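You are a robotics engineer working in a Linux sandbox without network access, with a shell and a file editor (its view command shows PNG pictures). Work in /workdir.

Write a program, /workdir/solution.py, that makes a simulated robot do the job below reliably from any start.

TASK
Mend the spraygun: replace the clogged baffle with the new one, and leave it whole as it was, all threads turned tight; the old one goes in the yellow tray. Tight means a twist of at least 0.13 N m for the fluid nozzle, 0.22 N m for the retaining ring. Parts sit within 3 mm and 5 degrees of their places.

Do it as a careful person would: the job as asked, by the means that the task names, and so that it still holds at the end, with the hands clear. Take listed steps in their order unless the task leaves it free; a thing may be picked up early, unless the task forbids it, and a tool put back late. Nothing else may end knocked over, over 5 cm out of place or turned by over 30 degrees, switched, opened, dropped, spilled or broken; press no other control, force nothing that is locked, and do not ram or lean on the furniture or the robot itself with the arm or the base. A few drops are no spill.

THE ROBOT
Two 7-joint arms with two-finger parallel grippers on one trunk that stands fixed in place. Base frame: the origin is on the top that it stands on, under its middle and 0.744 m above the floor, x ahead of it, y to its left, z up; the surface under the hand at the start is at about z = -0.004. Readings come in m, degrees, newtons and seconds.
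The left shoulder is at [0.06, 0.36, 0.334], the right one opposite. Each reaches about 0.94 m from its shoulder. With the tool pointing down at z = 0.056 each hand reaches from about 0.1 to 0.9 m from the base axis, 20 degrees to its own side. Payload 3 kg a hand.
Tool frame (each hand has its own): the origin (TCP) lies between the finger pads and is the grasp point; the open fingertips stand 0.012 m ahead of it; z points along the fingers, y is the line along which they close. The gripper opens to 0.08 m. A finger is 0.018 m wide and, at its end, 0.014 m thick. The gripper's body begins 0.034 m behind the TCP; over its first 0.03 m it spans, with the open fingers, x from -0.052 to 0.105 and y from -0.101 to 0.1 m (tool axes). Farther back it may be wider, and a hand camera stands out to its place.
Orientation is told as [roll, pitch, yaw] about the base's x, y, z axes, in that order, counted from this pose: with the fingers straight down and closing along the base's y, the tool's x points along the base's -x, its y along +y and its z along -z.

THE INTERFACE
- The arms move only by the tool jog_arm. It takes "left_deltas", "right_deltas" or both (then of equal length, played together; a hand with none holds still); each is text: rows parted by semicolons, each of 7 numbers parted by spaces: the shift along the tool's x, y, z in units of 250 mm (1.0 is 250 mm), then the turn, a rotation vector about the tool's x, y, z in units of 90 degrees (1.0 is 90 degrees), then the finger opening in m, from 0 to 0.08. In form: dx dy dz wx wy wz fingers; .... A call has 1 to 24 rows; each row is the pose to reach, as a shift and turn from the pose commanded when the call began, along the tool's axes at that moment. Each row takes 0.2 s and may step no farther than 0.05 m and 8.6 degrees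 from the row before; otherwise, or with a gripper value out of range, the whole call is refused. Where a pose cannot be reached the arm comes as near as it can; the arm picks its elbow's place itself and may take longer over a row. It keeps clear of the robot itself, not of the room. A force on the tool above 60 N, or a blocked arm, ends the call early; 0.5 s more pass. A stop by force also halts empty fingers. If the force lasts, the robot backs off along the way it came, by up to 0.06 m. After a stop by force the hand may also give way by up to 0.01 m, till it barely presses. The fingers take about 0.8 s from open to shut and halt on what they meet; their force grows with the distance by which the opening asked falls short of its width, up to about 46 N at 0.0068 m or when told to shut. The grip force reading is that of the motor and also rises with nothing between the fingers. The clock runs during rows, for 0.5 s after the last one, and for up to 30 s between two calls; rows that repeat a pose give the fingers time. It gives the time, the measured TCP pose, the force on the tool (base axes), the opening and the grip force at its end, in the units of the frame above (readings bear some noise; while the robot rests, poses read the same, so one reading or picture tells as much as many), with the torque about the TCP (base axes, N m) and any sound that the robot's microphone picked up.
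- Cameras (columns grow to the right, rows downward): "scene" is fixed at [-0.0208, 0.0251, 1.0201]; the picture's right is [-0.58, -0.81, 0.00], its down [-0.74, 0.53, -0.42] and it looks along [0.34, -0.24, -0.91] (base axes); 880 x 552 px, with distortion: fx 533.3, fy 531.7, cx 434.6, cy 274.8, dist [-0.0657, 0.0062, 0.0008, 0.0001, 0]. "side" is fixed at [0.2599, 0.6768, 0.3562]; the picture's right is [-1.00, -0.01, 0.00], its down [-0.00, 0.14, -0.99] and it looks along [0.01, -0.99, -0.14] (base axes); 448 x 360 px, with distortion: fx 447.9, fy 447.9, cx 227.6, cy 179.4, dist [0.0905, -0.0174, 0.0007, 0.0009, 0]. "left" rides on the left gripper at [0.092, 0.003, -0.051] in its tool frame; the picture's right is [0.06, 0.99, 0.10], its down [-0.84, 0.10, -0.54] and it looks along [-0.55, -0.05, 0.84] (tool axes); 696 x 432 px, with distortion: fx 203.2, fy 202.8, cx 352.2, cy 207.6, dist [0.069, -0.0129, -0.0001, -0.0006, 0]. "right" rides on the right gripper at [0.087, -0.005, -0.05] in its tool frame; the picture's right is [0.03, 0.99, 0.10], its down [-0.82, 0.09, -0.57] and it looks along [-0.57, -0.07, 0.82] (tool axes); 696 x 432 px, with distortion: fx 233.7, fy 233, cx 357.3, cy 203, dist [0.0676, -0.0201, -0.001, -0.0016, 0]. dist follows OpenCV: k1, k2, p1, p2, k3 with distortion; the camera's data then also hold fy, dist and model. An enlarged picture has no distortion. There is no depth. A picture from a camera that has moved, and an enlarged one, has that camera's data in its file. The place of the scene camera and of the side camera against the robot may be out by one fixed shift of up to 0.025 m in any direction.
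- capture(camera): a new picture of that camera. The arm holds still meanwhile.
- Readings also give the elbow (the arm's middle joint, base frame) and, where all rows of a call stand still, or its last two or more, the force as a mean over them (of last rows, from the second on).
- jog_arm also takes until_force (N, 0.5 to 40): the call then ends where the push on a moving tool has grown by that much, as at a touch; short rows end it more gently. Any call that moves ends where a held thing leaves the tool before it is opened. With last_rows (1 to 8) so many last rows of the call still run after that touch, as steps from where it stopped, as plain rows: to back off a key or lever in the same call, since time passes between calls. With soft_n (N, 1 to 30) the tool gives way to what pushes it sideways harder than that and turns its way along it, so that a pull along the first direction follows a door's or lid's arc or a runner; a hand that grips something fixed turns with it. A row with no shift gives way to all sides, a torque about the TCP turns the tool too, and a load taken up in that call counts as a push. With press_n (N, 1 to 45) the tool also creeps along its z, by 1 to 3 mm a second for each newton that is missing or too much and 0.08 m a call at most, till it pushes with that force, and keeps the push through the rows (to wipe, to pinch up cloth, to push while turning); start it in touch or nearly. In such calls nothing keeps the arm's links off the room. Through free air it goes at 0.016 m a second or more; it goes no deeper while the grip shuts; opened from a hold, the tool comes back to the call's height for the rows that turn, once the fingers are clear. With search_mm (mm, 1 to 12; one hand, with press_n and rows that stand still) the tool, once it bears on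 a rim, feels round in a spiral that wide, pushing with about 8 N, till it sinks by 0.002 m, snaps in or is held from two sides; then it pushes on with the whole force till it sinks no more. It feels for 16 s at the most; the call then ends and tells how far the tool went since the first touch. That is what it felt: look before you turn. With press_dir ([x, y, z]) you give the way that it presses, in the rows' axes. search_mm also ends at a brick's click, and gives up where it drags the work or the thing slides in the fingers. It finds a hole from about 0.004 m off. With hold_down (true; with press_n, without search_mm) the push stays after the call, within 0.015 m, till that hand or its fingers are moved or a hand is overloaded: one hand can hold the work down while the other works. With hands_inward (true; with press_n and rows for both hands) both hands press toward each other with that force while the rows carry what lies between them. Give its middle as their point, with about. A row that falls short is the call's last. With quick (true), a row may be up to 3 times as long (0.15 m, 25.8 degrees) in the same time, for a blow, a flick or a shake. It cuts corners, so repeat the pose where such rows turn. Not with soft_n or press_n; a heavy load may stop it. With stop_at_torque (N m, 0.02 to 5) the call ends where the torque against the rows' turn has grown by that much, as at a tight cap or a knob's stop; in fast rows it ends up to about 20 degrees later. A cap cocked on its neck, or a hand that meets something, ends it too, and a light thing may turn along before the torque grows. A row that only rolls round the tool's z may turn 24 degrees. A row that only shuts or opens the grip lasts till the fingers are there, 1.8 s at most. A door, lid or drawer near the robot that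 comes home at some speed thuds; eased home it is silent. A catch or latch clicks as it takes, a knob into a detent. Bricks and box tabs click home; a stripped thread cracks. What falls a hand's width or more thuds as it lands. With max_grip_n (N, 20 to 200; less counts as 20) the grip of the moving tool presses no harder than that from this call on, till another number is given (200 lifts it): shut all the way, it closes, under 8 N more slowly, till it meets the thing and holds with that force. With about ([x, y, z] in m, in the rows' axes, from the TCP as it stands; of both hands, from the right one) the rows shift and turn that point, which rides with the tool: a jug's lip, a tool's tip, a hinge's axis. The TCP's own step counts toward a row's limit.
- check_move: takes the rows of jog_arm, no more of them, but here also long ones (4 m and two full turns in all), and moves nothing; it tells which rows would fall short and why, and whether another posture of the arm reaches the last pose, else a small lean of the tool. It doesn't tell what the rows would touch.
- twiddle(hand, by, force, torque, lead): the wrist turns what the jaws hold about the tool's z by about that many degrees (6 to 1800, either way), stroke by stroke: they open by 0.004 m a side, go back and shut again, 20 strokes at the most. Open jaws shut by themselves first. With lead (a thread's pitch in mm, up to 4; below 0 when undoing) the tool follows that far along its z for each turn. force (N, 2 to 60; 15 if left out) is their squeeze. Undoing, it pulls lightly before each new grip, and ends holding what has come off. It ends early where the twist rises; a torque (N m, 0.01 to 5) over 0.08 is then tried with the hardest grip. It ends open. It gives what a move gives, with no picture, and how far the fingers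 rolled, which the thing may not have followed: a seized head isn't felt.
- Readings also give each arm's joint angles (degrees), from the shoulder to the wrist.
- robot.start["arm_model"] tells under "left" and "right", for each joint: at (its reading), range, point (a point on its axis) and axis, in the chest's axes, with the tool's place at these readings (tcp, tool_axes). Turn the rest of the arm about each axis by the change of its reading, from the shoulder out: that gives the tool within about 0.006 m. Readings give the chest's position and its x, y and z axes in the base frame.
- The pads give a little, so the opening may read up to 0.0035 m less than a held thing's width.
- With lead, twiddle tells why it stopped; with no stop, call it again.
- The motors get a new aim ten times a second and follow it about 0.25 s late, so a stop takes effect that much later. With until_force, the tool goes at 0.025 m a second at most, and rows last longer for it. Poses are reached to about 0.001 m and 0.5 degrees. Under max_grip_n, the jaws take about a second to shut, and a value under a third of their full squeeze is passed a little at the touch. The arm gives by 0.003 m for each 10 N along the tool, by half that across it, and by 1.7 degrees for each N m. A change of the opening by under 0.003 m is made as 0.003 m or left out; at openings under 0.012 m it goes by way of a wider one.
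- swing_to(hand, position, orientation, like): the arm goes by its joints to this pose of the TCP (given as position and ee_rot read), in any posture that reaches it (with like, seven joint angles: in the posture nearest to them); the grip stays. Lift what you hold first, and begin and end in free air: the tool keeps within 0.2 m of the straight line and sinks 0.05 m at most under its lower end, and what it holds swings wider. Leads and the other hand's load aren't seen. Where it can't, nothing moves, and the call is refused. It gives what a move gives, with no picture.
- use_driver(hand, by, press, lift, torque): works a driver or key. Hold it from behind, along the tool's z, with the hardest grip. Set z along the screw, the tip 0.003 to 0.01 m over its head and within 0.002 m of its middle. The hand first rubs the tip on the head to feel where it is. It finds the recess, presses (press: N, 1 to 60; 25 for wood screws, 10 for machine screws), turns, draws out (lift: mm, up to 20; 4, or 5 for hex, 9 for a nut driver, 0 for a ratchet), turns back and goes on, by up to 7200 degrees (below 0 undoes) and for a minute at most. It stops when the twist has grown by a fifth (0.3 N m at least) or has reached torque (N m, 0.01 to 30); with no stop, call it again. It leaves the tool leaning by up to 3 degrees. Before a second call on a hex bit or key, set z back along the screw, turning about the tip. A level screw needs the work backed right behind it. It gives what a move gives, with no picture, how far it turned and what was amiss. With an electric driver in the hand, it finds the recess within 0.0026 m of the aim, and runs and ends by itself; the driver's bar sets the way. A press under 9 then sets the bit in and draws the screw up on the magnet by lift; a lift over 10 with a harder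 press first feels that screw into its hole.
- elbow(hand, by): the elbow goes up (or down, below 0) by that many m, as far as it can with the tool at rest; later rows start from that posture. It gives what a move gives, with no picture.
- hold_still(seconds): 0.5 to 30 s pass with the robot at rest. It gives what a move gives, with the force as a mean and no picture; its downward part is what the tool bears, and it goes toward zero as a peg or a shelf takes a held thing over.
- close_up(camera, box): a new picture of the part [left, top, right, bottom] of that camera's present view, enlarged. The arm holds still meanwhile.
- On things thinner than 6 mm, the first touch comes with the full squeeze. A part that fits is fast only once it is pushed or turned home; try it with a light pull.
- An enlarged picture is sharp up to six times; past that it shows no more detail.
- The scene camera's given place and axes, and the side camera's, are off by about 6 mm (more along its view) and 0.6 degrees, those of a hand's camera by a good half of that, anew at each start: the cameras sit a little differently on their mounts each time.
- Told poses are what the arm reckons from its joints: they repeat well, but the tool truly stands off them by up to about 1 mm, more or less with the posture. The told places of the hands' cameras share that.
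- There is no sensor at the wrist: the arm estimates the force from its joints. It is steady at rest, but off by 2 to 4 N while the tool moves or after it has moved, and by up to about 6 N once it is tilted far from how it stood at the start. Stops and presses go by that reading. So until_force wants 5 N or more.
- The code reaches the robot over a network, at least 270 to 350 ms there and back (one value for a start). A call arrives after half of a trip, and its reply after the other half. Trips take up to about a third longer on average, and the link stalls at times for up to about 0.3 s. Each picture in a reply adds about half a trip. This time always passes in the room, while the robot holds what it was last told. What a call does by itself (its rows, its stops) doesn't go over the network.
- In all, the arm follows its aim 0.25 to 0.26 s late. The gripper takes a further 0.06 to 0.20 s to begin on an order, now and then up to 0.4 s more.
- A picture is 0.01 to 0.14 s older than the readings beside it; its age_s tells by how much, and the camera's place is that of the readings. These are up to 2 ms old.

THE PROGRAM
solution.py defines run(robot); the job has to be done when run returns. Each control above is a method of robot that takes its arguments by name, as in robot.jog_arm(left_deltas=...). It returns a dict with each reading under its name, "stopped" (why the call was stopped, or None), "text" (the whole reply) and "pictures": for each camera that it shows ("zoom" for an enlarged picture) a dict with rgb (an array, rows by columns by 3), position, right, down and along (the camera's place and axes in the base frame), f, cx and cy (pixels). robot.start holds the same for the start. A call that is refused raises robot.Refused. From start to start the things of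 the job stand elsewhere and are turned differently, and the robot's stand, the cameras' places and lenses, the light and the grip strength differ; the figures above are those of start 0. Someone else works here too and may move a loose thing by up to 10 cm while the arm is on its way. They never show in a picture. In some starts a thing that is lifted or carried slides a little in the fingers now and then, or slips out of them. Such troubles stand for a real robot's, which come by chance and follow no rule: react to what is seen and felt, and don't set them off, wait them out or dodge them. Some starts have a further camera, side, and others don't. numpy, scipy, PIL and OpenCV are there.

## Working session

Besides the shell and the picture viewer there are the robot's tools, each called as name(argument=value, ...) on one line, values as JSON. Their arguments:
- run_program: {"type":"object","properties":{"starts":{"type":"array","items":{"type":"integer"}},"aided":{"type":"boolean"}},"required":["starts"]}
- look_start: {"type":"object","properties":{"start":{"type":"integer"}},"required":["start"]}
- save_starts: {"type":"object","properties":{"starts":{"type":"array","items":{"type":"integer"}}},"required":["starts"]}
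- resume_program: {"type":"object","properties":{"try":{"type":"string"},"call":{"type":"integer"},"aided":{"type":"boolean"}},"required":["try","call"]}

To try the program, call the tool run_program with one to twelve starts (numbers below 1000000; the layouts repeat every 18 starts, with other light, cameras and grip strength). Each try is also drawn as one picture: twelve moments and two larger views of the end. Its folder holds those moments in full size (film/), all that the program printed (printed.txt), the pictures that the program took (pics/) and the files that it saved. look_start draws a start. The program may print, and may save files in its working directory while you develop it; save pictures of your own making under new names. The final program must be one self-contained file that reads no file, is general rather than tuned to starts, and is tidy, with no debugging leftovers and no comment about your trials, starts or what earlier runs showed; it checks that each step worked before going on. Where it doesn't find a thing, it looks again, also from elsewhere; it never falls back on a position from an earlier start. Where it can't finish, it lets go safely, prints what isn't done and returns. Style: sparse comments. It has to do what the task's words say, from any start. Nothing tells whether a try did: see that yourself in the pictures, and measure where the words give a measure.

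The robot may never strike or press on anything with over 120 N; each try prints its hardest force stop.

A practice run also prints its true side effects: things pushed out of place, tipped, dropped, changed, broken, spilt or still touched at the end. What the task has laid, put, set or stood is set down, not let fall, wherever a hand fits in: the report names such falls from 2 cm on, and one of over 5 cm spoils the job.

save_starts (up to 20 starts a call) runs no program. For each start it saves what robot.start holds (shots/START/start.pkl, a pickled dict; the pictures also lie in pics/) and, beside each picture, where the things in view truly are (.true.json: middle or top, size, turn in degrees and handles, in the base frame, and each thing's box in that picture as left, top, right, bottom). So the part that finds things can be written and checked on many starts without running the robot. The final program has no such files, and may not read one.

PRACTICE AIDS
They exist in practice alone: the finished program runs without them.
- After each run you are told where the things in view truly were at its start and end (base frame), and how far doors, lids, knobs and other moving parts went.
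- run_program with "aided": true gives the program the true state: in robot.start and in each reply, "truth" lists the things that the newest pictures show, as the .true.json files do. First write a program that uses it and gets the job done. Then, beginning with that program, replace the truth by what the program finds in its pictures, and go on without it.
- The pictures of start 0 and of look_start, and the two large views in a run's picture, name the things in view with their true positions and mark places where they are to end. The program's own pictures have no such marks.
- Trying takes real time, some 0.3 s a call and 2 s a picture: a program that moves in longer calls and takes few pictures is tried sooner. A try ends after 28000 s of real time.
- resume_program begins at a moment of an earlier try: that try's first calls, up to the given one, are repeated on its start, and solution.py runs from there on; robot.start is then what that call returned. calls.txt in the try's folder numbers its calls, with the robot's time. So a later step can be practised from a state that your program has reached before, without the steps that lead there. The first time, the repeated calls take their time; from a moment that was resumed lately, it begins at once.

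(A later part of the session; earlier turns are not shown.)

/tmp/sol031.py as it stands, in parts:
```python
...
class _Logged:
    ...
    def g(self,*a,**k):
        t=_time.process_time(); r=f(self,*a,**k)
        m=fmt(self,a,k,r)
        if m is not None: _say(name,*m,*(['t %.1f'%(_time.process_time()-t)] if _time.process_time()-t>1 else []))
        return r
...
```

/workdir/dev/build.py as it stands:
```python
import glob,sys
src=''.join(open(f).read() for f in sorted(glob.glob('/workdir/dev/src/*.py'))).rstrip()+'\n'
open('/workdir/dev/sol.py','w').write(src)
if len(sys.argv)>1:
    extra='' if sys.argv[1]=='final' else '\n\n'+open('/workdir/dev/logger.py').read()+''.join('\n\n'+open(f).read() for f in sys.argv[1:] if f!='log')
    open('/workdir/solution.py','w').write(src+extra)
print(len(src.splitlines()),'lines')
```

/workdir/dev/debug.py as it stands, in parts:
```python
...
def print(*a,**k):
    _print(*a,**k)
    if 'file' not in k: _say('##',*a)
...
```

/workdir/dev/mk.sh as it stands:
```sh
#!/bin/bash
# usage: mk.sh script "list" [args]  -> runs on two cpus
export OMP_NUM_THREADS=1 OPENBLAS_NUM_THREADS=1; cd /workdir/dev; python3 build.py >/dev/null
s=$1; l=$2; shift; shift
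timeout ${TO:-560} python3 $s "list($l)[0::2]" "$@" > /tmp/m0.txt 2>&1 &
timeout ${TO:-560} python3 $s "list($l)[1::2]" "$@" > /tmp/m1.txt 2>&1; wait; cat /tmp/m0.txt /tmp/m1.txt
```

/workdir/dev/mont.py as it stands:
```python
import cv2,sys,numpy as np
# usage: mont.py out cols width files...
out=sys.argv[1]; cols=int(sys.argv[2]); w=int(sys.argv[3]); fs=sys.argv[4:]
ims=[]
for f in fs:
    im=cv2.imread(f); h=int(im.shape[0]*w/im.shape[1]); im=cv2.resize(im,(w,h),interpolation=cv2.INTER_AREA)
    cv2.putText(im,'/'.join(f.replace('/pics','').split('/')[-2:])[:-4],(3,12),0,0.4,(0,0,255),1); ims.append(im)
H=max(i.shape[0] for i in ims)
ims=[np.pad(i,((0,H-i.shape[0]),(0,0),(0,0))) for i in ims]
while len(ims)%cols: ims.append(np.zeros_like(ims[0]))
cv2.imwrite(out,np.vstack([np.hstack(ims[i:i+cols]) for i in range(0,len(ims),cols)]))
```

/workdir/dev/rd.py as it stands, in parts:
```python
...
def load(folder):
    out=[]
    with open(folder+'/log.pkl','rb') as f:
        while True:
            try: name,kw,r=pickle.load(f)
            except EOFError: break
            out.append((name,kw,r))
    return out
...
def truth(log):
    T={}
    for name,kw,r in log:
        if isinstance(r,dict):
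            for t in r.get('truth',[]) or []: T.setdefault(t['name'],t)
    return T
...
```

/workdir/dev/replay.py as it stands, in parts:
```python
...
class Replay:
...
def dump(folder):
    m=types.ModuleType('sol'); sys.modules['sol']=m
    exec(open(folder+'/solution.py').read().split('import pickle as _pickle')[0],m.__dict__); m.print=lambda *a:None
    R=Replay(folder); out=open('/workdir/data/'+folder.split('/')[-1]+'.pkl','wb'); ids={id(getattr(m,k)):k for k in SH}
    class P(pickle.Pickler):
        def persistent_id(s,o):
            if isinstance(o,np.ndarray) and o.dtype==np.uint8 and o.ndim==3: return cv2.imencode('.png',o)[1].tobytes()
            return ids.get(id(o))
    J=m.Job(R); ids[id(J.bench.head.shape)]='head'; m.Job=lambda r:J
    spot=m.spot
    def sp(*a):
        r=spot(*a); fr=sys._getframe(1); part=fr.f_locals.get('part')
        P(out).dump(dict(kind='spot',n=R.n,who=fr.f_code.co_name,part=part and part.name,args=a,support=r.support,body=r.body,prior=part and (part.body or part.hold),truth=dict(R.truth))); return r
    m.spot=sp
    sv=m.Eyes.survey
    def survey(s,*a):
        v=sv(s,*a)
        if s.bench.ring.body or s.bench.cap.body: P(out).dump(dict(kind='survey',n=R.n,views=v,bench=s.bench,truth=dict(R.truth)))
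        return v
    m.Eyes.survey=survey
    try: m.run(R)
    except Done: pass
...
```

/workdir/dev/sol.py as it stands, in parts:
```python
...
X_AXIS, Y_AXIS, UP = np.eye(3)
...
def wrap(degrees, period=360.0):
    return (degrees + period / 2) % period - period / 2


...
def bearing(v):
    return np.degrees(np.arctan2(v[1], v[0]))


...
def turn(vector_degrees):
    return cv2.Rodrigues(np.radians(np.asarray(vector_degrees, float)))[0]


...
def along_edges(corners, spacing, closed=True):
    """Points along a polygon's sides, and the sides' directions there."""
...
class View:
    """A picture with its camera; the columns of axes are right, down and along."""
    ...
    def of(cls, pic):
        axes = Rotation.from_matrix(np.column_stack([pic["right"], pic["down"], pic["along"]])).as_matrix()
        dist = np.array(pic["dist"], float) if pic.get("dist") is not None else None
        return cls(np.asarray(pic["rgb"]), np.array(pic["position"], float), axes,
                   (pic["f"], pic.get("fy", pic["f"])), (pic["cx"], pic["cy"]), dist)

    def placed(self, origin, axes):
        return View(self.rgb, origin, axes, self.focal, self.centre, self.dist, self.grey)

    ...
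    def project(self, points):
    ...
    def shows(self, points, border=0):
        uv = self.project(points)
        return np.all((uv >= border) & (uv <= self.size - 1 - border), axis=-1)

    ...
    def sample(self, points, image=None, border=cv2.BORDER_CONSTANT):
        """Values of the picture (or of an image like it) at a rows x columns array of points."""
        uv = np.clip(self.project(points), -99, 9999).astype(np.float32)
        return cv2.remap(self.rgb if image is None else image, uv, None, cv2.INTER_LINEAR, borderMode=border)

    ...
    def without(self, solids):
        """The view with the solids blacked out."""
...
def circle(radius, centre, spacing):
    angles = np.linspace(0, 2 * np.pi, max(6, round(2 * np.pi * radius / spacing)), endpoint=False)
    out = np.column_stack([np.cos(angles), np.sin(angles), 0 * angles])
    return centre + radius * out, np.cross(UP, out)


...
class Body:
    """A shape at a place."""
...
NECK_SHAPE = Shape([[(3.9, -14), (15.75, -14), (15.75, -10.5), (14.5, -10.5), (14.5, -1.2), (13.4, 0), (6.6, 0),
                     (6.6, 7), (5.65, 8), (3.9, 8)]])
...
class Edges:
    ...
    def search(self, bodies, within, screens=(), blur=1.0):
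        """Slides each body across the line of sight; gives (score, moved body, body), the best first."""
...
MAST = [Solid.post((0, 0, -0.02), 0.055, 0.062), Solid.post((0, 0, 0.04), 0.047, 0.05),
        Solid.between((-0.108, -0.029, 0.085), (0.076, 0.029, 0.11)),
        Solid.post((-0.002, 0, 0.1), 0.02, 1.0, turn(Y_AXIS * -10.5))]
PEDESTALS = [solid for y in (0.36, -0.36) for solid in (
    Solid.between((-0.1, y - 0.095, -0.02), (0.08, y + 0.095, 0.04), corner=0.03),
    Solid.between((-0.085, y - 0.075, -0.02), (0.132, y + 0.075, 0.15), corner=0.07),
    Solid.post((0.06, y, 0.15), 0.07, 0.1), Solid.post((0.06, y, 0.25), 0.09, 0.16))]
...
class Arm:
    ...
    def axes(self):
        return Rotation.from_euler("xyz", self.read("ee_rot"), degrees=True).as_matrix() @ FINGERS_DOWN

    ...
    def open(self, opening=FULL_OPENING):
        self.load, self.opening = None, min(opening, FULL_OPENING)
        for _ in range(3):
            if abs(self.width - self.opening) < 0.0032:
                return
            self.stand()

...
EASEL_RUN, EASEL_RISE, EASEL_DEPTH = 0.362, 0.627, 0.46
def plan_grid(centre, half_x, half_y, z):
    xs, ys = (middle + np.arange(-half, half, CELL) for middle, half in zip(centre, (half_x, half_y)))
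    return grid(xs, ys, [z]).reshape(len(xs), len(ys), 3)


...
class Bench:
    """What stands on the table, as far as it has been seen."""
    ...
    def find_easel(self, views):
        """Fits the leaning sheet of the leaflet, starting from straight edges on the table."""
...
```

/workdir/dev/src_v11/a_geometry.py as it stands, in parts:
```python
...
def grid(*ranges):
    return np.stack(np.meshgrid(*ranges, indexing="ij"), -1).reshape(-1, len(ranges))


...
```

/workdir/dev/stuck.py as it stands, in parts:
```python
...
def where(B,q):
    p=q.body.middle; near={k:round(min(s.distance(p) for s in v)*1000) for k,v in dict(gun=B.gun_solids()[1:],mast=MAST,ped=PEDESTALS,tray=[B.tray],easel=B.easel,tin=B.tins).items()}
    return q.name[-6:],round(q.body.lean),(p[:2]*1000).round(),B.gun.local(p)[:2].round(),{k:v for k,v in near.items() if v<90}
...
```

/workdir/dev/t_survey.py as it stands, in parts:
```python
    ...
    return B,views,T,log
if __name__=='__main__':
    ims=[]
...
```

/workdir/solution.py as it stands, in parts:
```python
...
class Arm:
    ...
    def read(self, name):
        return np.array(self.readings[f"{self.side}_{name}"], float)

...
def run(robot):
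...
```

View /workdir/runs/054_start232/film.png

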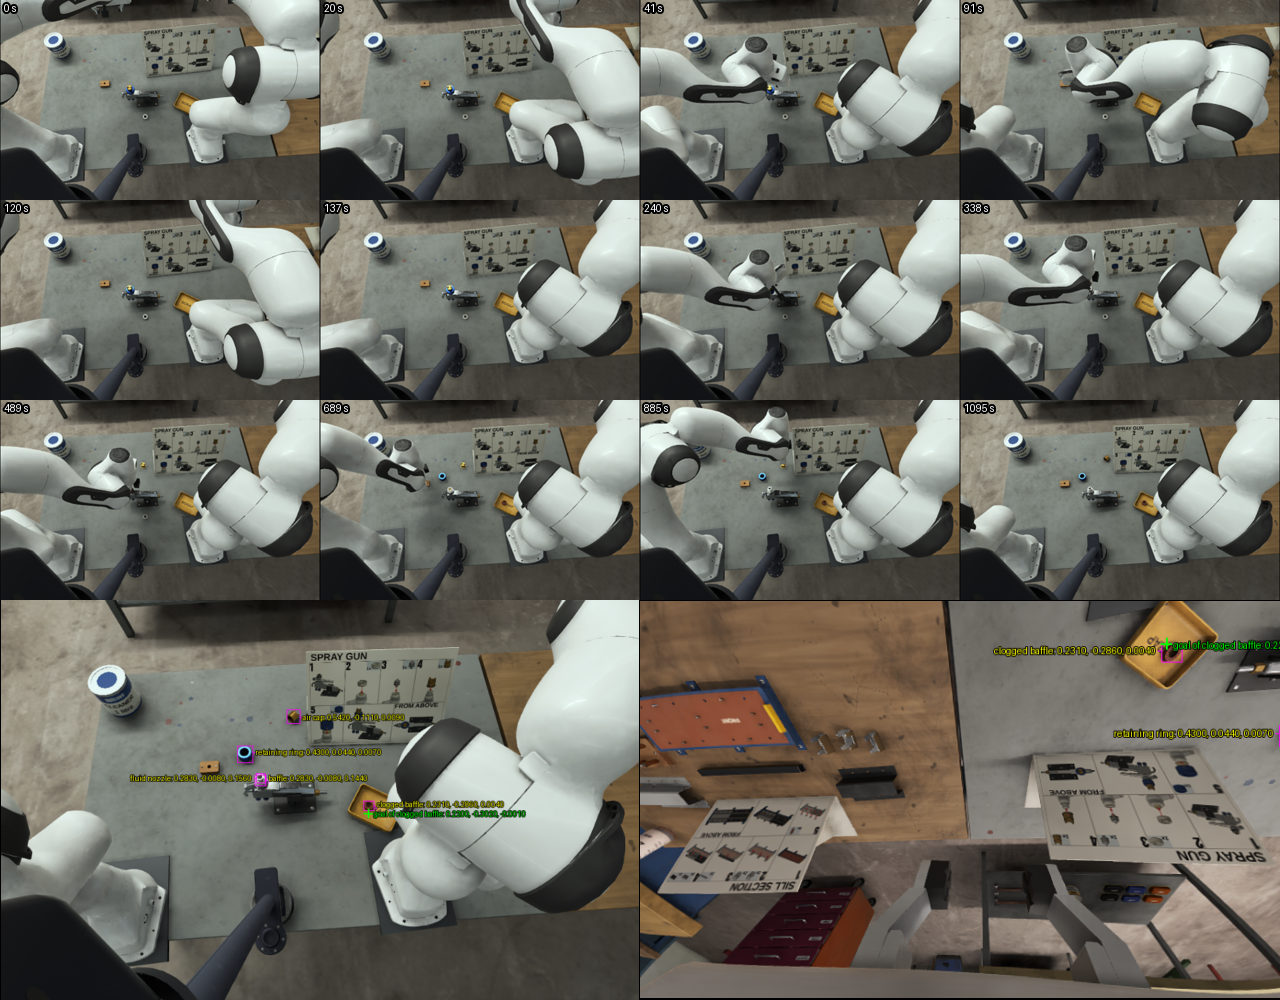

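```bash
cd /workdir/dev; python3 - <<'E'
import json,numpy as np
np.set_printoptions(precision=3,suppress=True)
for n in ['361_zoom','368_zoom','370_left','371_right','372_zoom','373_zoom','384_zoom','389_zoom','393_zoom','401_zoom','414_zoom']:
    j=json.load(open('/workdir/runs/054_start232/pics/%s.json'%n)); print(n,np.array(j['position']),np.array(j['along']),np.array(j['right']))
E
python3 mont.py ../pics/m.jpg 3 420 ../runs/054_start232/pics/{370_left,371_right,372_zoom,373_zoom,384_zoom,414_zoom}.png; ls ../runs/054_start232/pics | head -60 | grep png | tr '\n' ' '
```

```text
361_zoom [ 0.533 -0.01   0.128] [-0.208 -0.45  -0.868] [ 0.901 -0.434  0.009]
368_zoom [ 0.491 -0.001  0.19 ] [ 0.045 -0.49  -0.87 ] [0.997 0.074 0.009]
370_left [ 0.491 -0.001  0.19 ] [ 0.045 -0.49  -0.87 ] [0.997 0.074 0.009]
371_right [ 0.216 -0.654  0.509] [ 0.533 -0.113 -0.839] [ 0.129  0.99  -0.052]
372_zoom [ 0.491 -0.001  0.19 ] [ 0.045 -0.49  -0.87 ] [0.997 0.074 0.009]
373_zoom [ 0.491 -0.001  0.19 ] [ 0.045 -0.49  -0.87 ] [0.997 0.074 0.009]
384_zoom [ 0.556 -0.125  0.324] [-0.219  0.119 -0.969] [ 0.678  0.733 -0.063]
389_zoom [ 0.555 -0.125  0.324] [-0.219  0.13  -0.967] [ 0.681  0.73  -0.056]
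393_zoom [ 0.556 -0.124  0.323] [-0.205  0.119 -0.971] [ 0.682  0.73  -0.055]
401_zoom [ 0.556 -0.122  0.323] [-0.203  0.113 -0.973] [ 0.684  0.727 -0.058]
414_zoom [ 0.556 -0.122  0.321] [-0.207  0.101 -0.973] [ 0.685  0.725 -0.071]
000_left.png 000_right.png 000_scene.png 000_side.png 006_scene.png 007_left.png 008_right.png 009_zoom.png 010_zoom.png 011_zoom.png 012_zoom.png 013_scene.png 014_left.png 015_right.png 016_zoom.png 017_zoom.png 019_scene.png 020_left.png 021_right.png 028_zoom.png 032_zoom.png 036_zoom.png 040_zoom.png 049_zoom.png 053_zoom.png 057_zoom.png 061_zoom.png 069_scene.png 070_left.png 071_right.png 
```

View /workdir/pics/m.jpg

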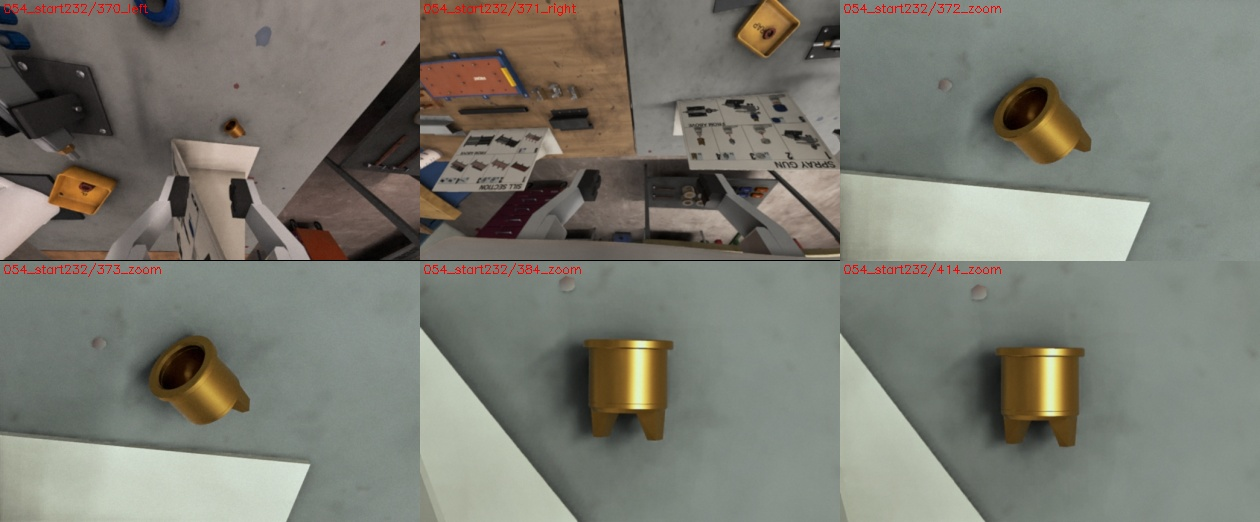

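```bash
cd /workdir/dev; ls ../runs | cut -d_ -f1 | uniq -c | tr '\n' ' '; ls ../runs/*/log.pkl | wc -l; cat rd.py | head -30; cat > /tmp/t2.py <<'E'
import glob,pickle,re,numpy as np,os
np.set_printoptions(precision=0,suppress=True)
out=[]
for f in sorted(glob.glob('/workdir/runs/0[345]*/log.pkl')):
    d=os.path.dirname(f)
    try:
        line=[l for l in open(d+'/debug.txt') if 'take_stock' in l][0]
    except Exception: continue
    fh=open(f,'rb'); T=None
    for _ in range(60):
        try: n,k,r=pickle.load(fh)
        except Exception: break
        if isinstance(r,dict):
            for t in r.get('truth') or []:
                if t['name']=='leaflet': T=t
        if T: break
    m=re.search(r"easel \[\(array\(\[(.*?)\]\), (-?\d+)",line)
    st=int(d.split('start')[1])
    if not T: out.append((st%18,d[-12:],'no truth',m and m.groups())); continue
    if not m: out.append((st%18,d[-12:],'NO EASEL')); continue
    c=np.array([float(v) for v in m.group(1).split(',')]); yaw=float(m.group(2))
    a=np.radians(T.get('turn',T.get('turn_deg',0))); mid=np.array(T['middle'])*1000
    if not out: print(T)
    dd=(c-mid)[:2]; al=np.array([np.cos(np.radians(yaw)),np.sin(np.radians(yaw))])
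    out.append((st%18,d[-12:],'along %.0f across %.0f'%(dd@al,al[0]*dd[1]-al[1]*dd[0]),yaw,np.array(T['size'])*1000,'w %.0f'%((c[2]-float(re.search(r'table (\S+)',line).group(1)))/.225)))
for o in sorted(out,key=lambda o:o[:2]): print(*o)
E
python3 /tmp/t2.py > /tmp/o.txt; head -3 /tmp/o.txt; wc -l /tmp/o.txt; awk '$1==16' /tmp/o.txt; echo; awk '($3=="along" && ($4>15||$4<-15||$6>85||$6<55)) || $3=="NO"' /tmp/o.txt
```

```text
      1 002       1 004       1 005       1 006       1 007       1 008       1 009       1 010       1 011       1 012       1 013       1 014       1 015       1 016       1 017      12 018       1 019       9 020       8 021       1 022       1 023       3 024       1 025      12 026       3 027       1 028       1 029      12 030      12 031       1 032       1 033       1 034      12 035       1 036      12 037       8 038      12 039      12 040       4 041      12 042       3 043       1 044      12 045       4 046      12 047      12 048       1 049      12 050      12 051      12 052       1 053      12 054 113
import pickle,glob,cv2,numpy as np,sys
sys.path.insert(0,'/workdir/dev')
def load(folder):
    out=[]
    with open(folder+'/log.pkl','rb') as f:
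        while True:
            try: name,kw,r=pickle.load(f)
            except EOFError: break
            out.append((name,kw,r))
    return out
def dec(r):
    r=dict(r); r['pictures']={c:{**p,'rgb':cv2.imdecode(p['rgb'],1) if p['rgb'].ndim<3 else p['rgb']} for c,p in r.get('pictures',{}).items()}
    return r
def folders(pat): return sorted(glob.glob('/workdir/runs/'+pat),key=lambda s:int(s.split('start')[-1]))
COL=folders('019_*')+folders('020_*')+folders('021_*')
def tagged(log):
    """(tag, kw, readings, reply) for each picture call"""
    rd={}; tag=None; tk={}; out=[]
    for name,kw,r in log:
        if name=='note': tag,tk=r,kw; continue
        if isinstance(r,dict):
            rd.update({k:v for k,v in r.items() if k.startswith(('left_','right_'))})
            if name in('capture','close_up'): out.append((tag,tk,dict(rd),kw,r))
    return out
def truth(log):
    T={}
    for name,kw,r in log:
        if isinstance(r,dict):
            for t in r.get('truth',[]) or []: T.setdefault(t['name'],t)
    return T
0 /tmp/o.txt
Traceback (most recent call last):
  File "/tmp/t2.py", line 22, in <module>
    a=np.radians(T.get('turn',T.get('turn_deg',0))); mid=np.array(T['middle'])*1000
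                                                                  ~^^^^^^^^^^
KeyError: 'middle'
```

```bash
cd /workdir/dev; python3 - <<'E'
from rd import *
T=truth(load('/workdir/runs/052_start78')[:60]); print(T['leaflet'])
E
```

```text
{'name': 'leaflet', 'centre': [-0.213, -0.056, 0.115], 'size': [0.392, 0.18, 0.248], 'yaw': 142.0, 'tilt': 0, 'foot_top_z': [-0.008, 0.239]}
```

```bash
cd /workdir/dev; cat > /tmp/t2.py <<'E'
import glob,pickle,re,numpy as np,os
np.set_printoptions(precision=0,suppress=True)
out=[]
for f in sorted(glob.glob('/workdir/runs/0[345]*/log.pkl')):
    d=os.path.dirname(f)
    try:
        line=[l for l in open(d+'/debug.txt') if 'take_stock' in l][0]
    except Exception: continue
    fh=open(f,'rb'); T=None
    for _ in range(60):
        try: n,k,r=pickle.load(fh)
        except Exception: break
        if isinstance(r,dict):
            for t in r.get('truth') or []:
                if t['name']=='leaflet': T=t
        if T: break
    m=re.search(r"easel \[\(array\(\[(.*?)\]\), (-?\d+)",line)
    st=int(d.split('start')[1]); nm=d.split('/')[-1].replace('start','')
    if not T: out.append((st%18,nm,'no truth',m and m.groups())); continue
    if not m: out.append((st%18,nm,'NO EASEL',T['centre'])); continue
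    c=np.array([float(v) for v in m.group(1).split(',')]); yaw=float(m.group(2))
    mid=np.array(T['centre'])*1000
    dd=(c-mid)[:2]; al=np.array([np.cos(np.radians(yaw)),np.sin(np.radians(yaw))])
    out.append((st%18,nm,'along %.0f across %.0f'%(dd@al,al[0]*dd[1]-al[1]*dd[0]),'dyaw',(yaw-T['yaw']+180)%360-180,np.array(T['size'])*1000,'w %.0f'%((c[2]-float(re.search(r'table (\S+)',line).group(1)))/.225)))
for o in sorted(out,key=lambda o:o[:2]): print(*o)
E
python3 /tmp/t2.py > /tmp/o.txt; head -3 /tmp/o.txt; wc -l /tmp/o.txt; awk '$1==16' /tmp/o.txt; echo; awk '($3=="along" && ($4>10||$4<-10||$6>75||$6<45)) || $3!="along"' /tmp/o.txt
```

```text
0 035_108 along -1 across 57 dyaw 1.0 [440. 202. 278.] w 440
0 037_144 along 3 across 55 dyaw 1.0 [440. 202. 278.] w 440
0 038_144 along -5 across 56 dyaw 0.0 [440. 202. 278.] w 440
72 /tmp/o.txt
16 042_178 along -1 across 51 dyaw 1.0 [388. 178. 245.] w 392

6 030_6 along -116 across 817 dyaw 167.0 [392. 180. 248.] w 464
10 031_10 along 11 across 59 dyaw -1.0 [431. 198. 272.] w 428
```

```bash
cd /workdir/dev; cat > /tmp/t3.py <<'E'
import sys,json; sys.path.insert(0,'/workdir/dev')
from sol import *
D='/workdir/runs/054_start232/pics/'
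def V(n):
    j=json.load(open(D+n+'.json')); j['rgb']=cv2.imread(D+n+'.png')[...,::-1].copy(); v=View.of(j)
    c=v.without(MAST+PEDESTALS).sample(plan_grid((0.27,0),0.18,0.3,-0.005)).reshape(-1,3); v.grey=np.median(c[c.min(1)>0],axis=0); return v
B=Bench(); B.table=-0.005; B.gun=Body(NECK_SHAPE,(0.283,-0.008,0.139),turn(UP*-93))
vs=[V(n) for n in('070_left','071_right')]
B.find_easel(vs); print([(e.centre,e.half,bearing(e.axes[:,0])) for e in B.easel])
ims=[]
for n in('070_left','071_right','370_left','369_scene'):
    v=V(n); im=v.rgb[...,::-1].copy()
    o,w=np.array([0.416,-0.289,-0.005]),0.388
    sheet=np.array([X_AXIS,(0,EASEL_RUN,EASEL_RISE)])
    P=o+along_edges([(-0.5,0),(0.5,0),(0.5,1),(-0.5,1)]@sheet,0.03)[0]@turn(UP*-90).T*w
    for p in v.project(P[[v.shows(p,0) for p in P]]): cv2.circle(im,(int(p[0]),int(p[1])),1,(0,0,255),-1)
    p=v.project(np.array([0.542,-0.111,0.009])); cv2.circle(im,(int(p[0]),int(p[1])),4,(255,0,255),1)
    ims.append(cv2.resize(im,(696,432)))
cv2.imwrite('/workdir/pics/m.jpg',np.vstack([np.hstack(ims[:2]),np.hstack(ims[2:])]))
E
python3 /tmp/t3.py
```

```text
[(array([0.99671623, 0.08257489, 0.10684223]), array([0.23504, 0.1695 , 0.05876]), np.float64(-92.37726250584052)), (array([1.0299442 , 0.08119543, 0.0967    ]), array([0.23504, 0.04746, 0.1017 ]), np.float64(-92.37726250584052))]
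```

View /workdir/pics/m.jpg

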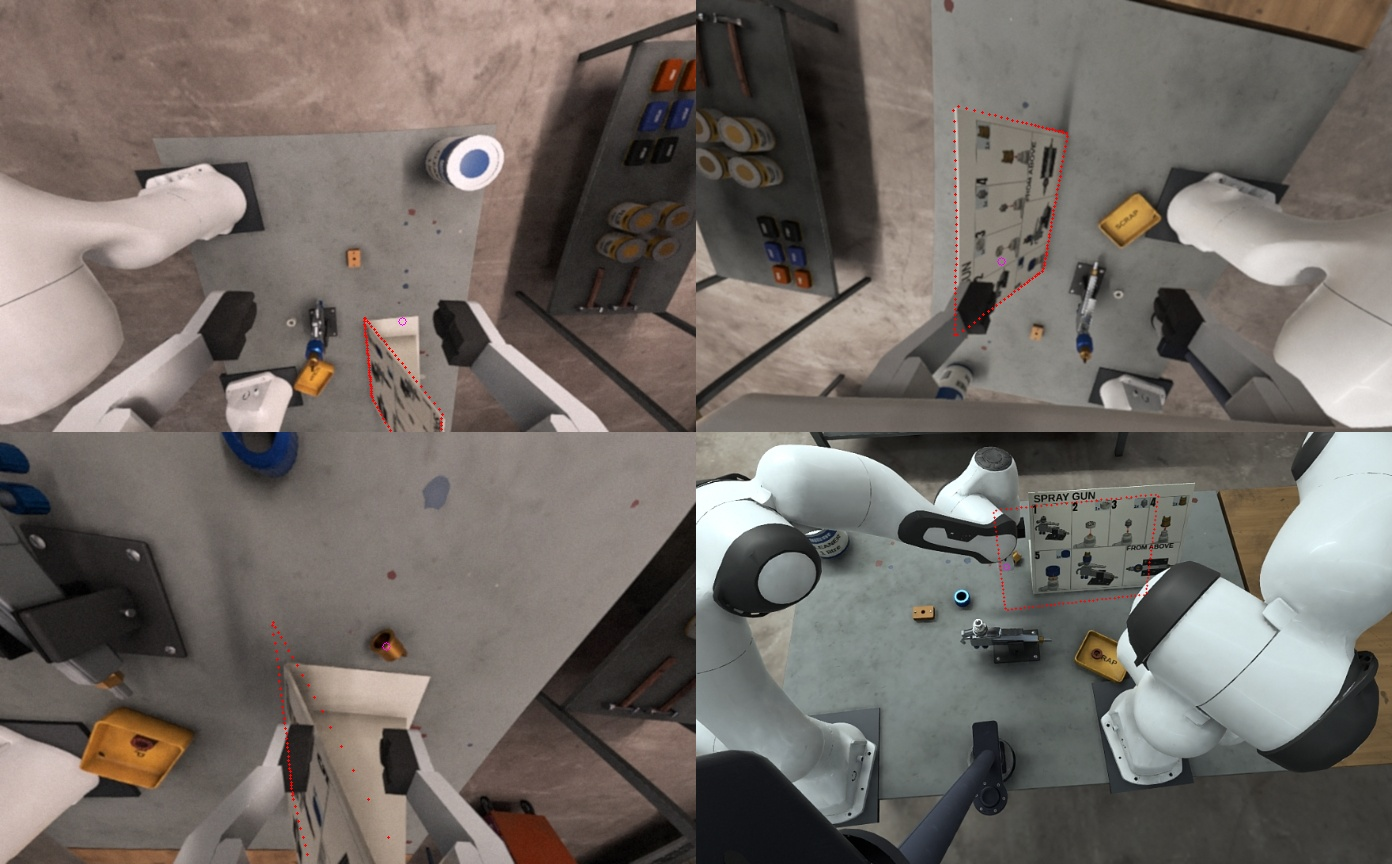

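```bash
cd /workdir/dev; mkdir -p /tmp/easel; cat > easel_data.py <<'E'
import sys,os,types,pickle,glob; sys.path.insert(0,'/workdir/dev')
idx=eval(sys.argv[1]); sys.argv=sys.argv[:1]
from replay import *
fs=sorted(glob.glob('/workdir/runs/0[345]*/log.pkl'))
for i in idx:
    if i>=len(fs): break
    folder=os.path.dirname(fs[i]); out='/tmp/easel/'+folder.split('/')[-1]+'.pkl'
    if os.path.exists(out) or '053' in folder or '049' in folder: continue
    try:
        m=types.ModuleType('sol'); sys.modules['sol']=m
        exec(open(folder+'/solution.py').read().split('import pickle as _pickle')[0],m.__dict__); m.print=lambda *a:None
        R=Replay(folder); R.truth.update({t['name']:t for t in R.start.get('truth') or []}); got=[]; fe=m.Bench.find_easel
        def hook(s,views):
            got.append(dict(views=[(cv2.imencode('.png',v.rgb)[1],v.origin,v.axes,v.focal,v.centre,v.dist,v.grey) for v in views],gun=(s.gun.origin,s.gun.axes,s.gun.scale),table=s.table))
            if len(got)==2: raise Done
            fe(s,views)
        m.Bench.find_easel=hook
        try: m.run(R)
        except Done: pass
        if got and 'leaflet' in R.truth: pickle.dump((got,R.truth['leaflet']),open(out,'wb'))
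    except Exception as e: print(folder,repr(e)[:80])
E
./mk.sh easel_data.py "range(120)"; ls /tmp/easel | wc -l
```

```text
36
```

```bash
cd /workdir/dev; ls /tmp/easel | sed 's/_start/_/;s/.pkl//' | tr '\n' ' '; echo; ls ../runs/*/log.pkl | cut -d/ -f3 | cut -d_ -f1 | uniq -c | tr '\n' ' '; ls -d ../runs/*/pics | cut -d/ -f3 | cut -d_ -f1 | uniq -c | tr '\n' ' '; for r in 045 047 048 050 051 052 054; do echo $r $(ls ../runs/${r}_*/pics/*.png 2>/dev/null | wc -l); done
```

```text
030_13 030_15 030_6 030_7 030_9 031_10 035_108 035_111 035_115 035_118 035_120 035_121 035_122 035_123 035_125 037_127 037_130 037_134 037_135 037_144 038_115 038_127 038_128 038_130 038_134 038_137 038_144 038_149 039_153 039_155 039_156 039_157 039_158 039_159 039_161 040_165 
      1 019       9 020       8 021       1 022       3 024      12 026       3 027       1 028       1 029       5 030       1 031       9 035       5 037       8 038       7 039       4 040       2 041       8 042       2 043       1 044       6 047       1 050       2 051      12 052       1 053      12 052       1 053      12 054 045 0
047 0
048 0
050 0
051 0
052 1769
054 1161
```

```bash
cd /workdir/dev; TO=400 ./mk.sh easel_data.py "range(36,120)"; ls /tmp/easel | wc -l; cat > t_easel.py <<'E'
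import sys,json,glob,pickle,os,re; sys.path.insert(0,'/workdir/dev')
import sol; from sol import *
def cases():
    for f in sorted(glob.glob('/tmp/easel/*.pkl')):
        yield os.path.basename(f)[:-4].replace('start',''),f
def load(f,k=-1):
    got,T=pickle.load(open(f,'rb')); g=got[k]
    B=Bench(); B.table=g['table']; B.gun=Body(NECK_SHAPE,*g['gun']); B.scale=B.gun.scale
    return B,[View(cv2.imdecode(v[0],1),*v[1:]) for v in g['views']],T
def true_sheet(T):
    ax=turn(UP*T['yaw']); o=np.array(T['centre'])-ax[:,1]*T['size'][1]/2; o[2]=T['foot_top_z'][0]
    return o,ax,T['size'][0]
if __name__=='__main__':
    seen={}
    for n,f in cases():
        B,vs,T=load(f); o,ax,w=true_sheet(T); l=int(n.split('_')[1])%18
        seen[l]=(((o-B.gun.origin)@ax*1000)[:2].round(),round(wrap(T['yaw']-B.gun.yaw,180)),w,o[:2].round(2))
    for l in sorted(seen): print(l,*seen[l])
E
python3 t_easel.py
```

```text
60
0 [121. 210.] -13 0.44 [ 0.48 -0.13]
1 [176. 242.] -14 0.424 [ 0.41 -0.01]
2 [296. 142.] 11 0.443 [ 0.48 -0.3 ]
3 [-39. 187.] -14 0.389 [0.45 0.  ]
4 [109. 209.] 6 0.439 [ 0.42 -0.01]
5 [107.  94.] 3 0.448 [ 0.4  -0.18]
6 [280. 160.] 12 0.392 [-0.16  0.01]
7 [ 73. 180.] 10 0.425 [ 0.44 -0.04]
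8 [140.  78.] 6 0.415 [ 0.38 -0.23]
9 [284.  73.] 8 0.402 [ 0.3  -0.18]
10 [253. 166.] 6 0.431 [-0.1   0.16]
11 [102. 130.] 0 0.396 [ 0.25 -0.07]
12 [ 88. 179.] -2 0.441 [0.33 0.01]
13 [107. 170.] 7 0.439 [0.31 0.03]
14 [-21. 179.] -14 0.419 [0.44 0.  ]
15 [222. 144.] 9 0.39 [ 0.36 -0.17]
16 [281. 133.] 3 0.388 [ 0.42 -0.29]
17 [ 45. 219.] -12 0.395 [ 0.45 -0.09]
```

```bash
cd /workdir/dev; ls /tmp/easel | wc -l; cat > /tmp/t4.py <<'E'
import sys; sys.path.insert(0,'/workdir/dev')
from t_easel import *
L={}
for n,f in cases(): L[int(n.split('_')[1])%18]=f
HEAD={224:(.291,-.095,-.008),225:(.199,.091,-.010),226:(.078,-.092,-.008),227:(.378,-.164,-.008),228:(.136,-.025,-.003),229:(.117,-.02,-.002),230:(.256,.022,-.007),231:(.167,.014,-.005),232:(.283,-.008,-.005),233:(.245,-.012,-.007),234:(.299,.026,-.004),235:(.116,.044,0)}
for st,(x,y,z) in HEAD.items():
    D='/workdir/runs/054_start%d/pics/'%st
    sc=[os.path.basename(p)[:3] for p in sorted(glob.glob(D+'*_scene.png'))]; k=int([s for s in sc if int(s)<100][-1])
    B,vs,T=load(L[st%18]); d=np.array([x,y,z])-[*B.gun.origin[:2],B.table]
    T=dict(T,centre=list(np.array(T['centre'])+d),foot_top_z=[z,0])
    views=[]
    for i,c in enumerate(('scene','left','right')):
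        n='%03d_%s'%(k+i,c); j=json.load(open(D+n+'.json')); j['rgb']=cv2.imread(D+n+'.png')[...,::-1].copy(); v=View.of(j)
        if not i: v=v.placed(v.origin+[0,-.02,0],v.axes)
        cc=v.without(MAST+PEDESTALS).sample(plan_grid((0.27,0),0.18,0.3,z)).reshape(-1,3); v.grey=np.median(cc[cc.min(1)>0],axis=0)
        rgb=v.rgb*(vs[i].rgb.max(-1)>0)[...,None].astype(np.uint8) if vs[i].rgb.shape==v.rgb.shape else v.rgb
        views.append((cv2.imencode('.png',rgb)[1],v.origin,v.axes,v.focal,v.centre,v.dist,v.grey))
    pickle.dump(([dict(views=views,gun=(B.gun.origin+d,B.gun.axes,B.gun.scale),table=z)],T),open('/tmp/easel/054_start%d.pkl'%st,'wb'))
    print(st,k,np.round(T['centre'],3))
E
python3 /tmp/t4.py; cat > t_easel2.py <<'E'
import sys; sys.path.insert(0,'/workdir/dev')
from t_easel import *
C=list(cases())
for i in eval(sys.argv[1]):
    if i>=len(C): break
    n,f=C[i]
    for k in ((-1,0) if not n.startswith('054') else (-1,)):
        B,vs,T=load(f,k); o,ax,w=true_sheet(T); L={}
        def tr(fr,ev,arg):
            if ev=='return' and fr.f_code.co_name=='find_easel': L.update(fr.f_locals)
        sys.setprofile(tr); B.find_easel(vs); sys.setprofile(None)
        d=np.linalg.norm((L['origins']-o)[:,:2],axis=1); s=L['score']; j=np.where(d>.04,s,-9).argmax()
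        print(n,'L%d'%(int(n.split('_')[1])%18),k,'true %.2f false %.2f err %.0f'%(s[d<.025].max() if (d<.025).any() else -9,s[j],d[s.argmax()]*1000),'false at',((L['origins'][j]-o)@ax*1000)[:2].round(),flush=True)
E
./mk.sh t_easel2.py "range(80)" > /tmp/o.txt; wc -l /tmp/o.txt; awk '{print $5-$7, $0}' /tmp/o.txt | sort -g | head -24
```

```text
60
224 78 [ 0.477 -0.216  0.121]
225 79 [ 0.392 -0.174  0.117]
226 59 [-0.196  0.152  0.13 ]
227 76 [ 0.154 -0.07   0.117]
228 77 [0.412 0.073 0.137]
229 77 [0.382 0.101 0.137]
230 77 [ 0.528 -0.019  0.126]
231 78 [ 0.447 -0.145  0.118]
232 78 [ 0.505 -0.289  0.116]
233 78 [ 0.544 -0.105  0.118]
234 78 [ 0.585 -0.147  0.134]
235 77 [0.497 0.028 0.134]
132 /tmp/o.txt
-0.55 054_232 L16 -1 true 0.13 false 0.68 err 462 false at [ 69. 457.]
-0.21 030_6 L6 -1 true 0.40 false 0.61 err 573 false at [ -34. -572.]
-0.04 054_234 L0 -1 true 1.54 false 1.58 err 31 false at [41. -1.]
0.03 054_226 L10 -1 true 0.28 false 0.25 err 16 false at [61. 17.]
0.06 030_15 L15 0 true 0.61 false 0.55 err 21 false at [51.  1.]
0.09 030_6 L6 0 true 0.45 false 0.36 err 5 false at [-152. -557.]
0.09 037_135 L9 0 true 0.48 false 0.39 err 7 false at [374. 317.]
0.09 043_174 L12 0 true 0.86 false 0.77 err 14 false at [49. -2.]
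0.1 035_118 L10 0 true 0.46 false 0.36 err 14 false at [ 45. -16.]
0.1 042_174 L12 0 true 0.85 false 0.75 err 2 false at [40.  2.]
0.11 054_233 L17 -1 true 1.28 false 1.17 err 31 false at [41.  4.]
0.12 039_157 L13 0 true 0.87 false 0.75 err 16 false at [-126.    3.]
0.12 054_231 L15 -1 true 0.36 false 0.24 err 15 false at [365.  81.]
0.14 030_15 L15 -1 true 0.70 false 0.56 err 8 false at [48.  1.]
0.16 031_10 L10 0 true 0.61 false 0.45 err 22 false at [42. -9.]
0.17 037_135 L9 -1 true 0.63 false 0.46 err 3 false at [213. 340.]
0.17 040_168 L6 0 true 0.57 false 0.40 err 8 false at [-253. -523.]
0.17 047_191 L11 0 true 1.13 false 0.96 err 1 false at [-41.  -0.]
0.18 042_174 L12 -1 true 0.96 false 0.78 err 5 false at [55. -0.]
0.18 043_174 L12 -1 true 1.02 false 0.84 err 2 false at [51. -2.]
0.18 054_228 L12 -1 true 1.36 false 1.18 err 16 false at [46. -2.]
0.19 040_168 L6 -1 true 0.56 false 0.37 err 3 false at [-407.  456.]
0.2 054_235 L1 -1 true 1.51 false 1.31 err 17 false at [46.  6.]
0.21 030_13 L13 0 true 1.00 false 0.79 err 5 false at [41.  6.]
```

```bash
cd /workdir/dev; grep -h take_stock ../runs/052_start8[0-3]/debug.txt | cut -c1-100; sed -n 1,52p src/c_fitting.py; grep -n "def tones" -A14 src/a_geometry.py; grep -n "^BARE\|^DARK\|^WHITE" src/*.py;  cat > /tmp/t5.py <<'E'
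import sys; sys.path.insert(0,'/workdir/dev')
from t_easel import *
rows=[]
for n in sys.argv[1:]:
    B,vs,T=load('/tmp/easel/%s.pkl'%n.replace('_','_start')); o,ax,w=true_sheet(T)
    sheet=np.array([X_AXIS,(0,EASEL_RUN,EASEL_RISE)])
    P=o+(grid(np.linspace(1.25,-.25,150),np.linspace(-.7,.7,200))[:,::-1]@sheet@ax.T*w).reshape(150,200,3)
    rows.append(np.hstack([v.sample(P)[...,::-1] for v in vs]))
cv2.imwrite('/workdir/pics/m.jpg',np.hstack([np.vstack(rows[0::2]),np.vstack(rows[1::2])]))
E
python3 /tmp/t5.py 054_232 030_6 054_226 054_231 037_135 035_118 030_15 042_174
```

```text
[61] take_stock table -6.8 gun -89.7 [-7.2 -8.   0.   0.   0.   0. ] easel [(array([ 533.6, -215.7, 
[61] take_stock table -9.7 gun -91.6 [-2.7 -5.3 -0.   0.   0.   0. ] easel [(array([ 444.8, -170.4, 
[49] take_stock table -7.6 gun 85.3 [-18.   20.5   0.    0.    0.    0. ] easel [(array([-252.4,  15
[60] take_stock table -8.1 gun 91.4 [12.3  1.   0.   0.   0.   0. ] easel [(array([107.6, -71. ,  80
# ---------------------------------------------------------------- fitting shapes to pictures

def direction_code(x, y):
    """Four numbers for a line's normal; the product of two codes is 1 for parallel lines, 0 on average."""
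    double = (x + 1j * y) ** 2 / np.maximum(x * x + y * y, 1e-18)
    return (np.stack([double.real, double.imag, (double ** 2).real, (double ** 2).imag], -1) / 2 ** 0.5).astype("f4")


class Edges:
    """A view's edges, thinned, with strengths from 0 to 1."""

    def __init__(self, view, contrast=0.02):
        self.view = view
        image = cv2.GaussianBlur(np.log(view.rgb.astype(np.float32) + 25), (0, 0), 0.8)
        gx, gy = (cv2.Scharr(image, cv2.CV_32F, *order, scale=1 / 32) for order in ((1, 0), (0, 1)))
        normal = np.sqrt(((gx + 1j * gy) ** 2).mean(-1))
        size = np.abs(normal)
        ridge = (size / (cv2.dilate(size, np.ones((3, 3))) + 1e-9)) ** 3
        strength = ridge * size ** 2 / (size ** 2 + contrast ** 2)
        self.field = direction_code(normal.real, normal.imag) * strength[..., None]

    def outline(self, points, tangents):
        uv = self.view.project(points)
        along = unit(self.view.project(points + tangents * 0.1 * MM) - uv)
        return uv, along[..., ::-1] * [1, -1]

    def across(self, uv, normals, offsets):
        """How well an edge is borne out at each offset along its normal."""
        places = np.clip(uv[:, None] + normals[:, None] * offsets[:, None], -9, 9999).astype(np.float32)
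        codes = cv2.remap(self.field, places, None, cv2.INTER_LINEAR)
        return np.maximum((codes * direction_code(*normals.T)[:, None]).sum(-1), 0)

    def of_body(self, body, screens=()):
        points, tangents = body.edges(self.view, screens)
        return self.outline(body.world(points), tangents @ body.axes.T)

    def support(self, body, screens=()):
        """The share of a body's edges that the picture bears out.

        Those of every direction have to show, and those on every side and in the middle.
        """
        uv, normals = self.of_body(body, screens)
        if len(uv) <= 20:
            return 0.0
        borne = self.across(uv, normals, np.linspace(-1, 1, 5)).max(1)
        compass, offsets = np.array([heading(angle)[:2] for angle in range(0, 360, 30)]).T, uv - uv.mean(0)
        radii = np.linalg.norm(offsets, axis=1)
        groups = np.column_stack([(normals @ compass) ** 4, offsets @ compass > 0, radii < np.percentile(radii, 33)])
        return min(borne.mean(), 1.4 * (borne @ groups / (groups.sum(0) + 1e-6)).min())

    def search(self, bodies, within, screens=(), blur=1.0):
        """Slides each body across the line of sight; gives (score, moved body, body), the best first."""
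140:    def tones(self, points):
141-        """Hue, saturation and brightness at a rows x columns array of points; the table is grey and 1."""
142-        return cv2.cvtColor((self.sample(points) / self.grey).astype(np.float32), cv2.COLOR_RGB2HSV)
143-
144-    def without(self, solids):
145-        """The view with the solids blacked out."""
146-        rgb = self.rgb.copy()
147-        for solid in solids:
148-            points = solid.filling()
149-            ahead = unit(points - self.origin) @ self.axes[:, 2] > 0.2
150-            if ahead.sum() > 2:
151-                cv2.fillConvexPoly(rgb, cv2.convexHull(self.project(points[ahead]).astype(np.int32)), (0, 0, 0))
152-        return View(rgb, self.origin, self.axes, self.focal, self.centre, self.dist, self.grey)
153-
154-    def facing(self, point, half, pixel):
src/b_shapes.py:186:WHITE = Colour(0, 180, (0, 0.3), (1.1, 9))
src/b_shapes.py:188:DARK = Colour(0, 180, (0, 0.5), (0.02, 0.62))
src/b_shapes.py:189:BARE = Colour(0, 180, (0, 0.14), (0.68, 1.25))
```

View /workdir/pics/m.jpg

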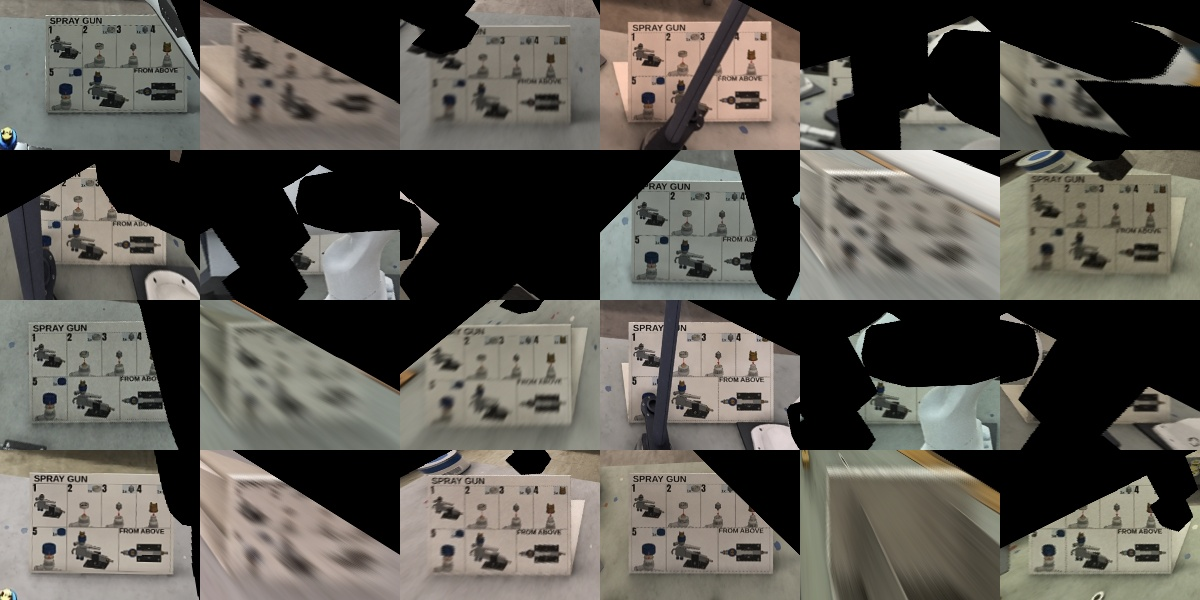

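```bash
cd /workdir/dev; cat > /tmp/t6.py <<'E'
import sys; sys.path.insert(0,'/workdir/dev')
from t_easel import *
S=W=0
for n,f in cases():
    if n.startswith('054'): continue
    B,vs,T=load(f); o,ax,w=true_sheet(T)
    sheet=np.array([X_AXIS,(0,EASEL_RUN,EASEL_RISE)])
    P=o+(grid(np.linspace(1,0,145),np.linspace(-.5,.5,200))[:,::-1]@sheet@ax.T*w).reshape(145,200,3)
    g=vs[0].without(MAST).sample(P).mean(-1); m=g>0
    S=S+g/np.median(g[m]); W=W+m
A=S/W
for v,row in zip(np.linspace(1,0,12,endpoint=False)-1/24,cv2.resize(A,(20,12),interpolation=cv2.INTER_AREA)): print('%.2f'%v,' '.join('%d'%np.clip((1.02-x)*14,0,9) if x<.93 else '.' for x in row))
E
python3 /tmp/t6.py
```

```text
0.96 1 3 3 3 2 2 3 3 . . . . . . . . . . . .
0.88 2 . . . . 4 . . 2 4 4 . . 2 4 3 . . 3 2
0.79 . 4 . . . . . . . . . . . . . . . . . .
0.71 1 7 5 3 . . . 4 . . . . 3 . . . 1 4 . .
0.63 . 3 9 9 5 . . 2 . . . . 2 . . . . 3 . .
0.54 . . . 1 . . 2 5 1 . . 1 5 . . . 1 3 . .
0.46 3 . . 1 6 1 1 3 . . . 1 3 3 3 2 4 3 2 .
0.38 1 . . 1 2 . 1 9 . . . . . . . . . . . .
0.29 . . 8 5 . . 5 7 2 1 . . . . 2 8 9 9 3 .
0.21 . . 8 5 . . 4 7 7 8 3 . . 3 6 7 8 9 5 .
0.13 . . 5 3 . . . 3 9 9 9 2 . . . 2 2 2 . .
0.04 3 5 5 4 3 3 3 3 4 4 4 3 3 2 2 2 2 2 2 2
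```

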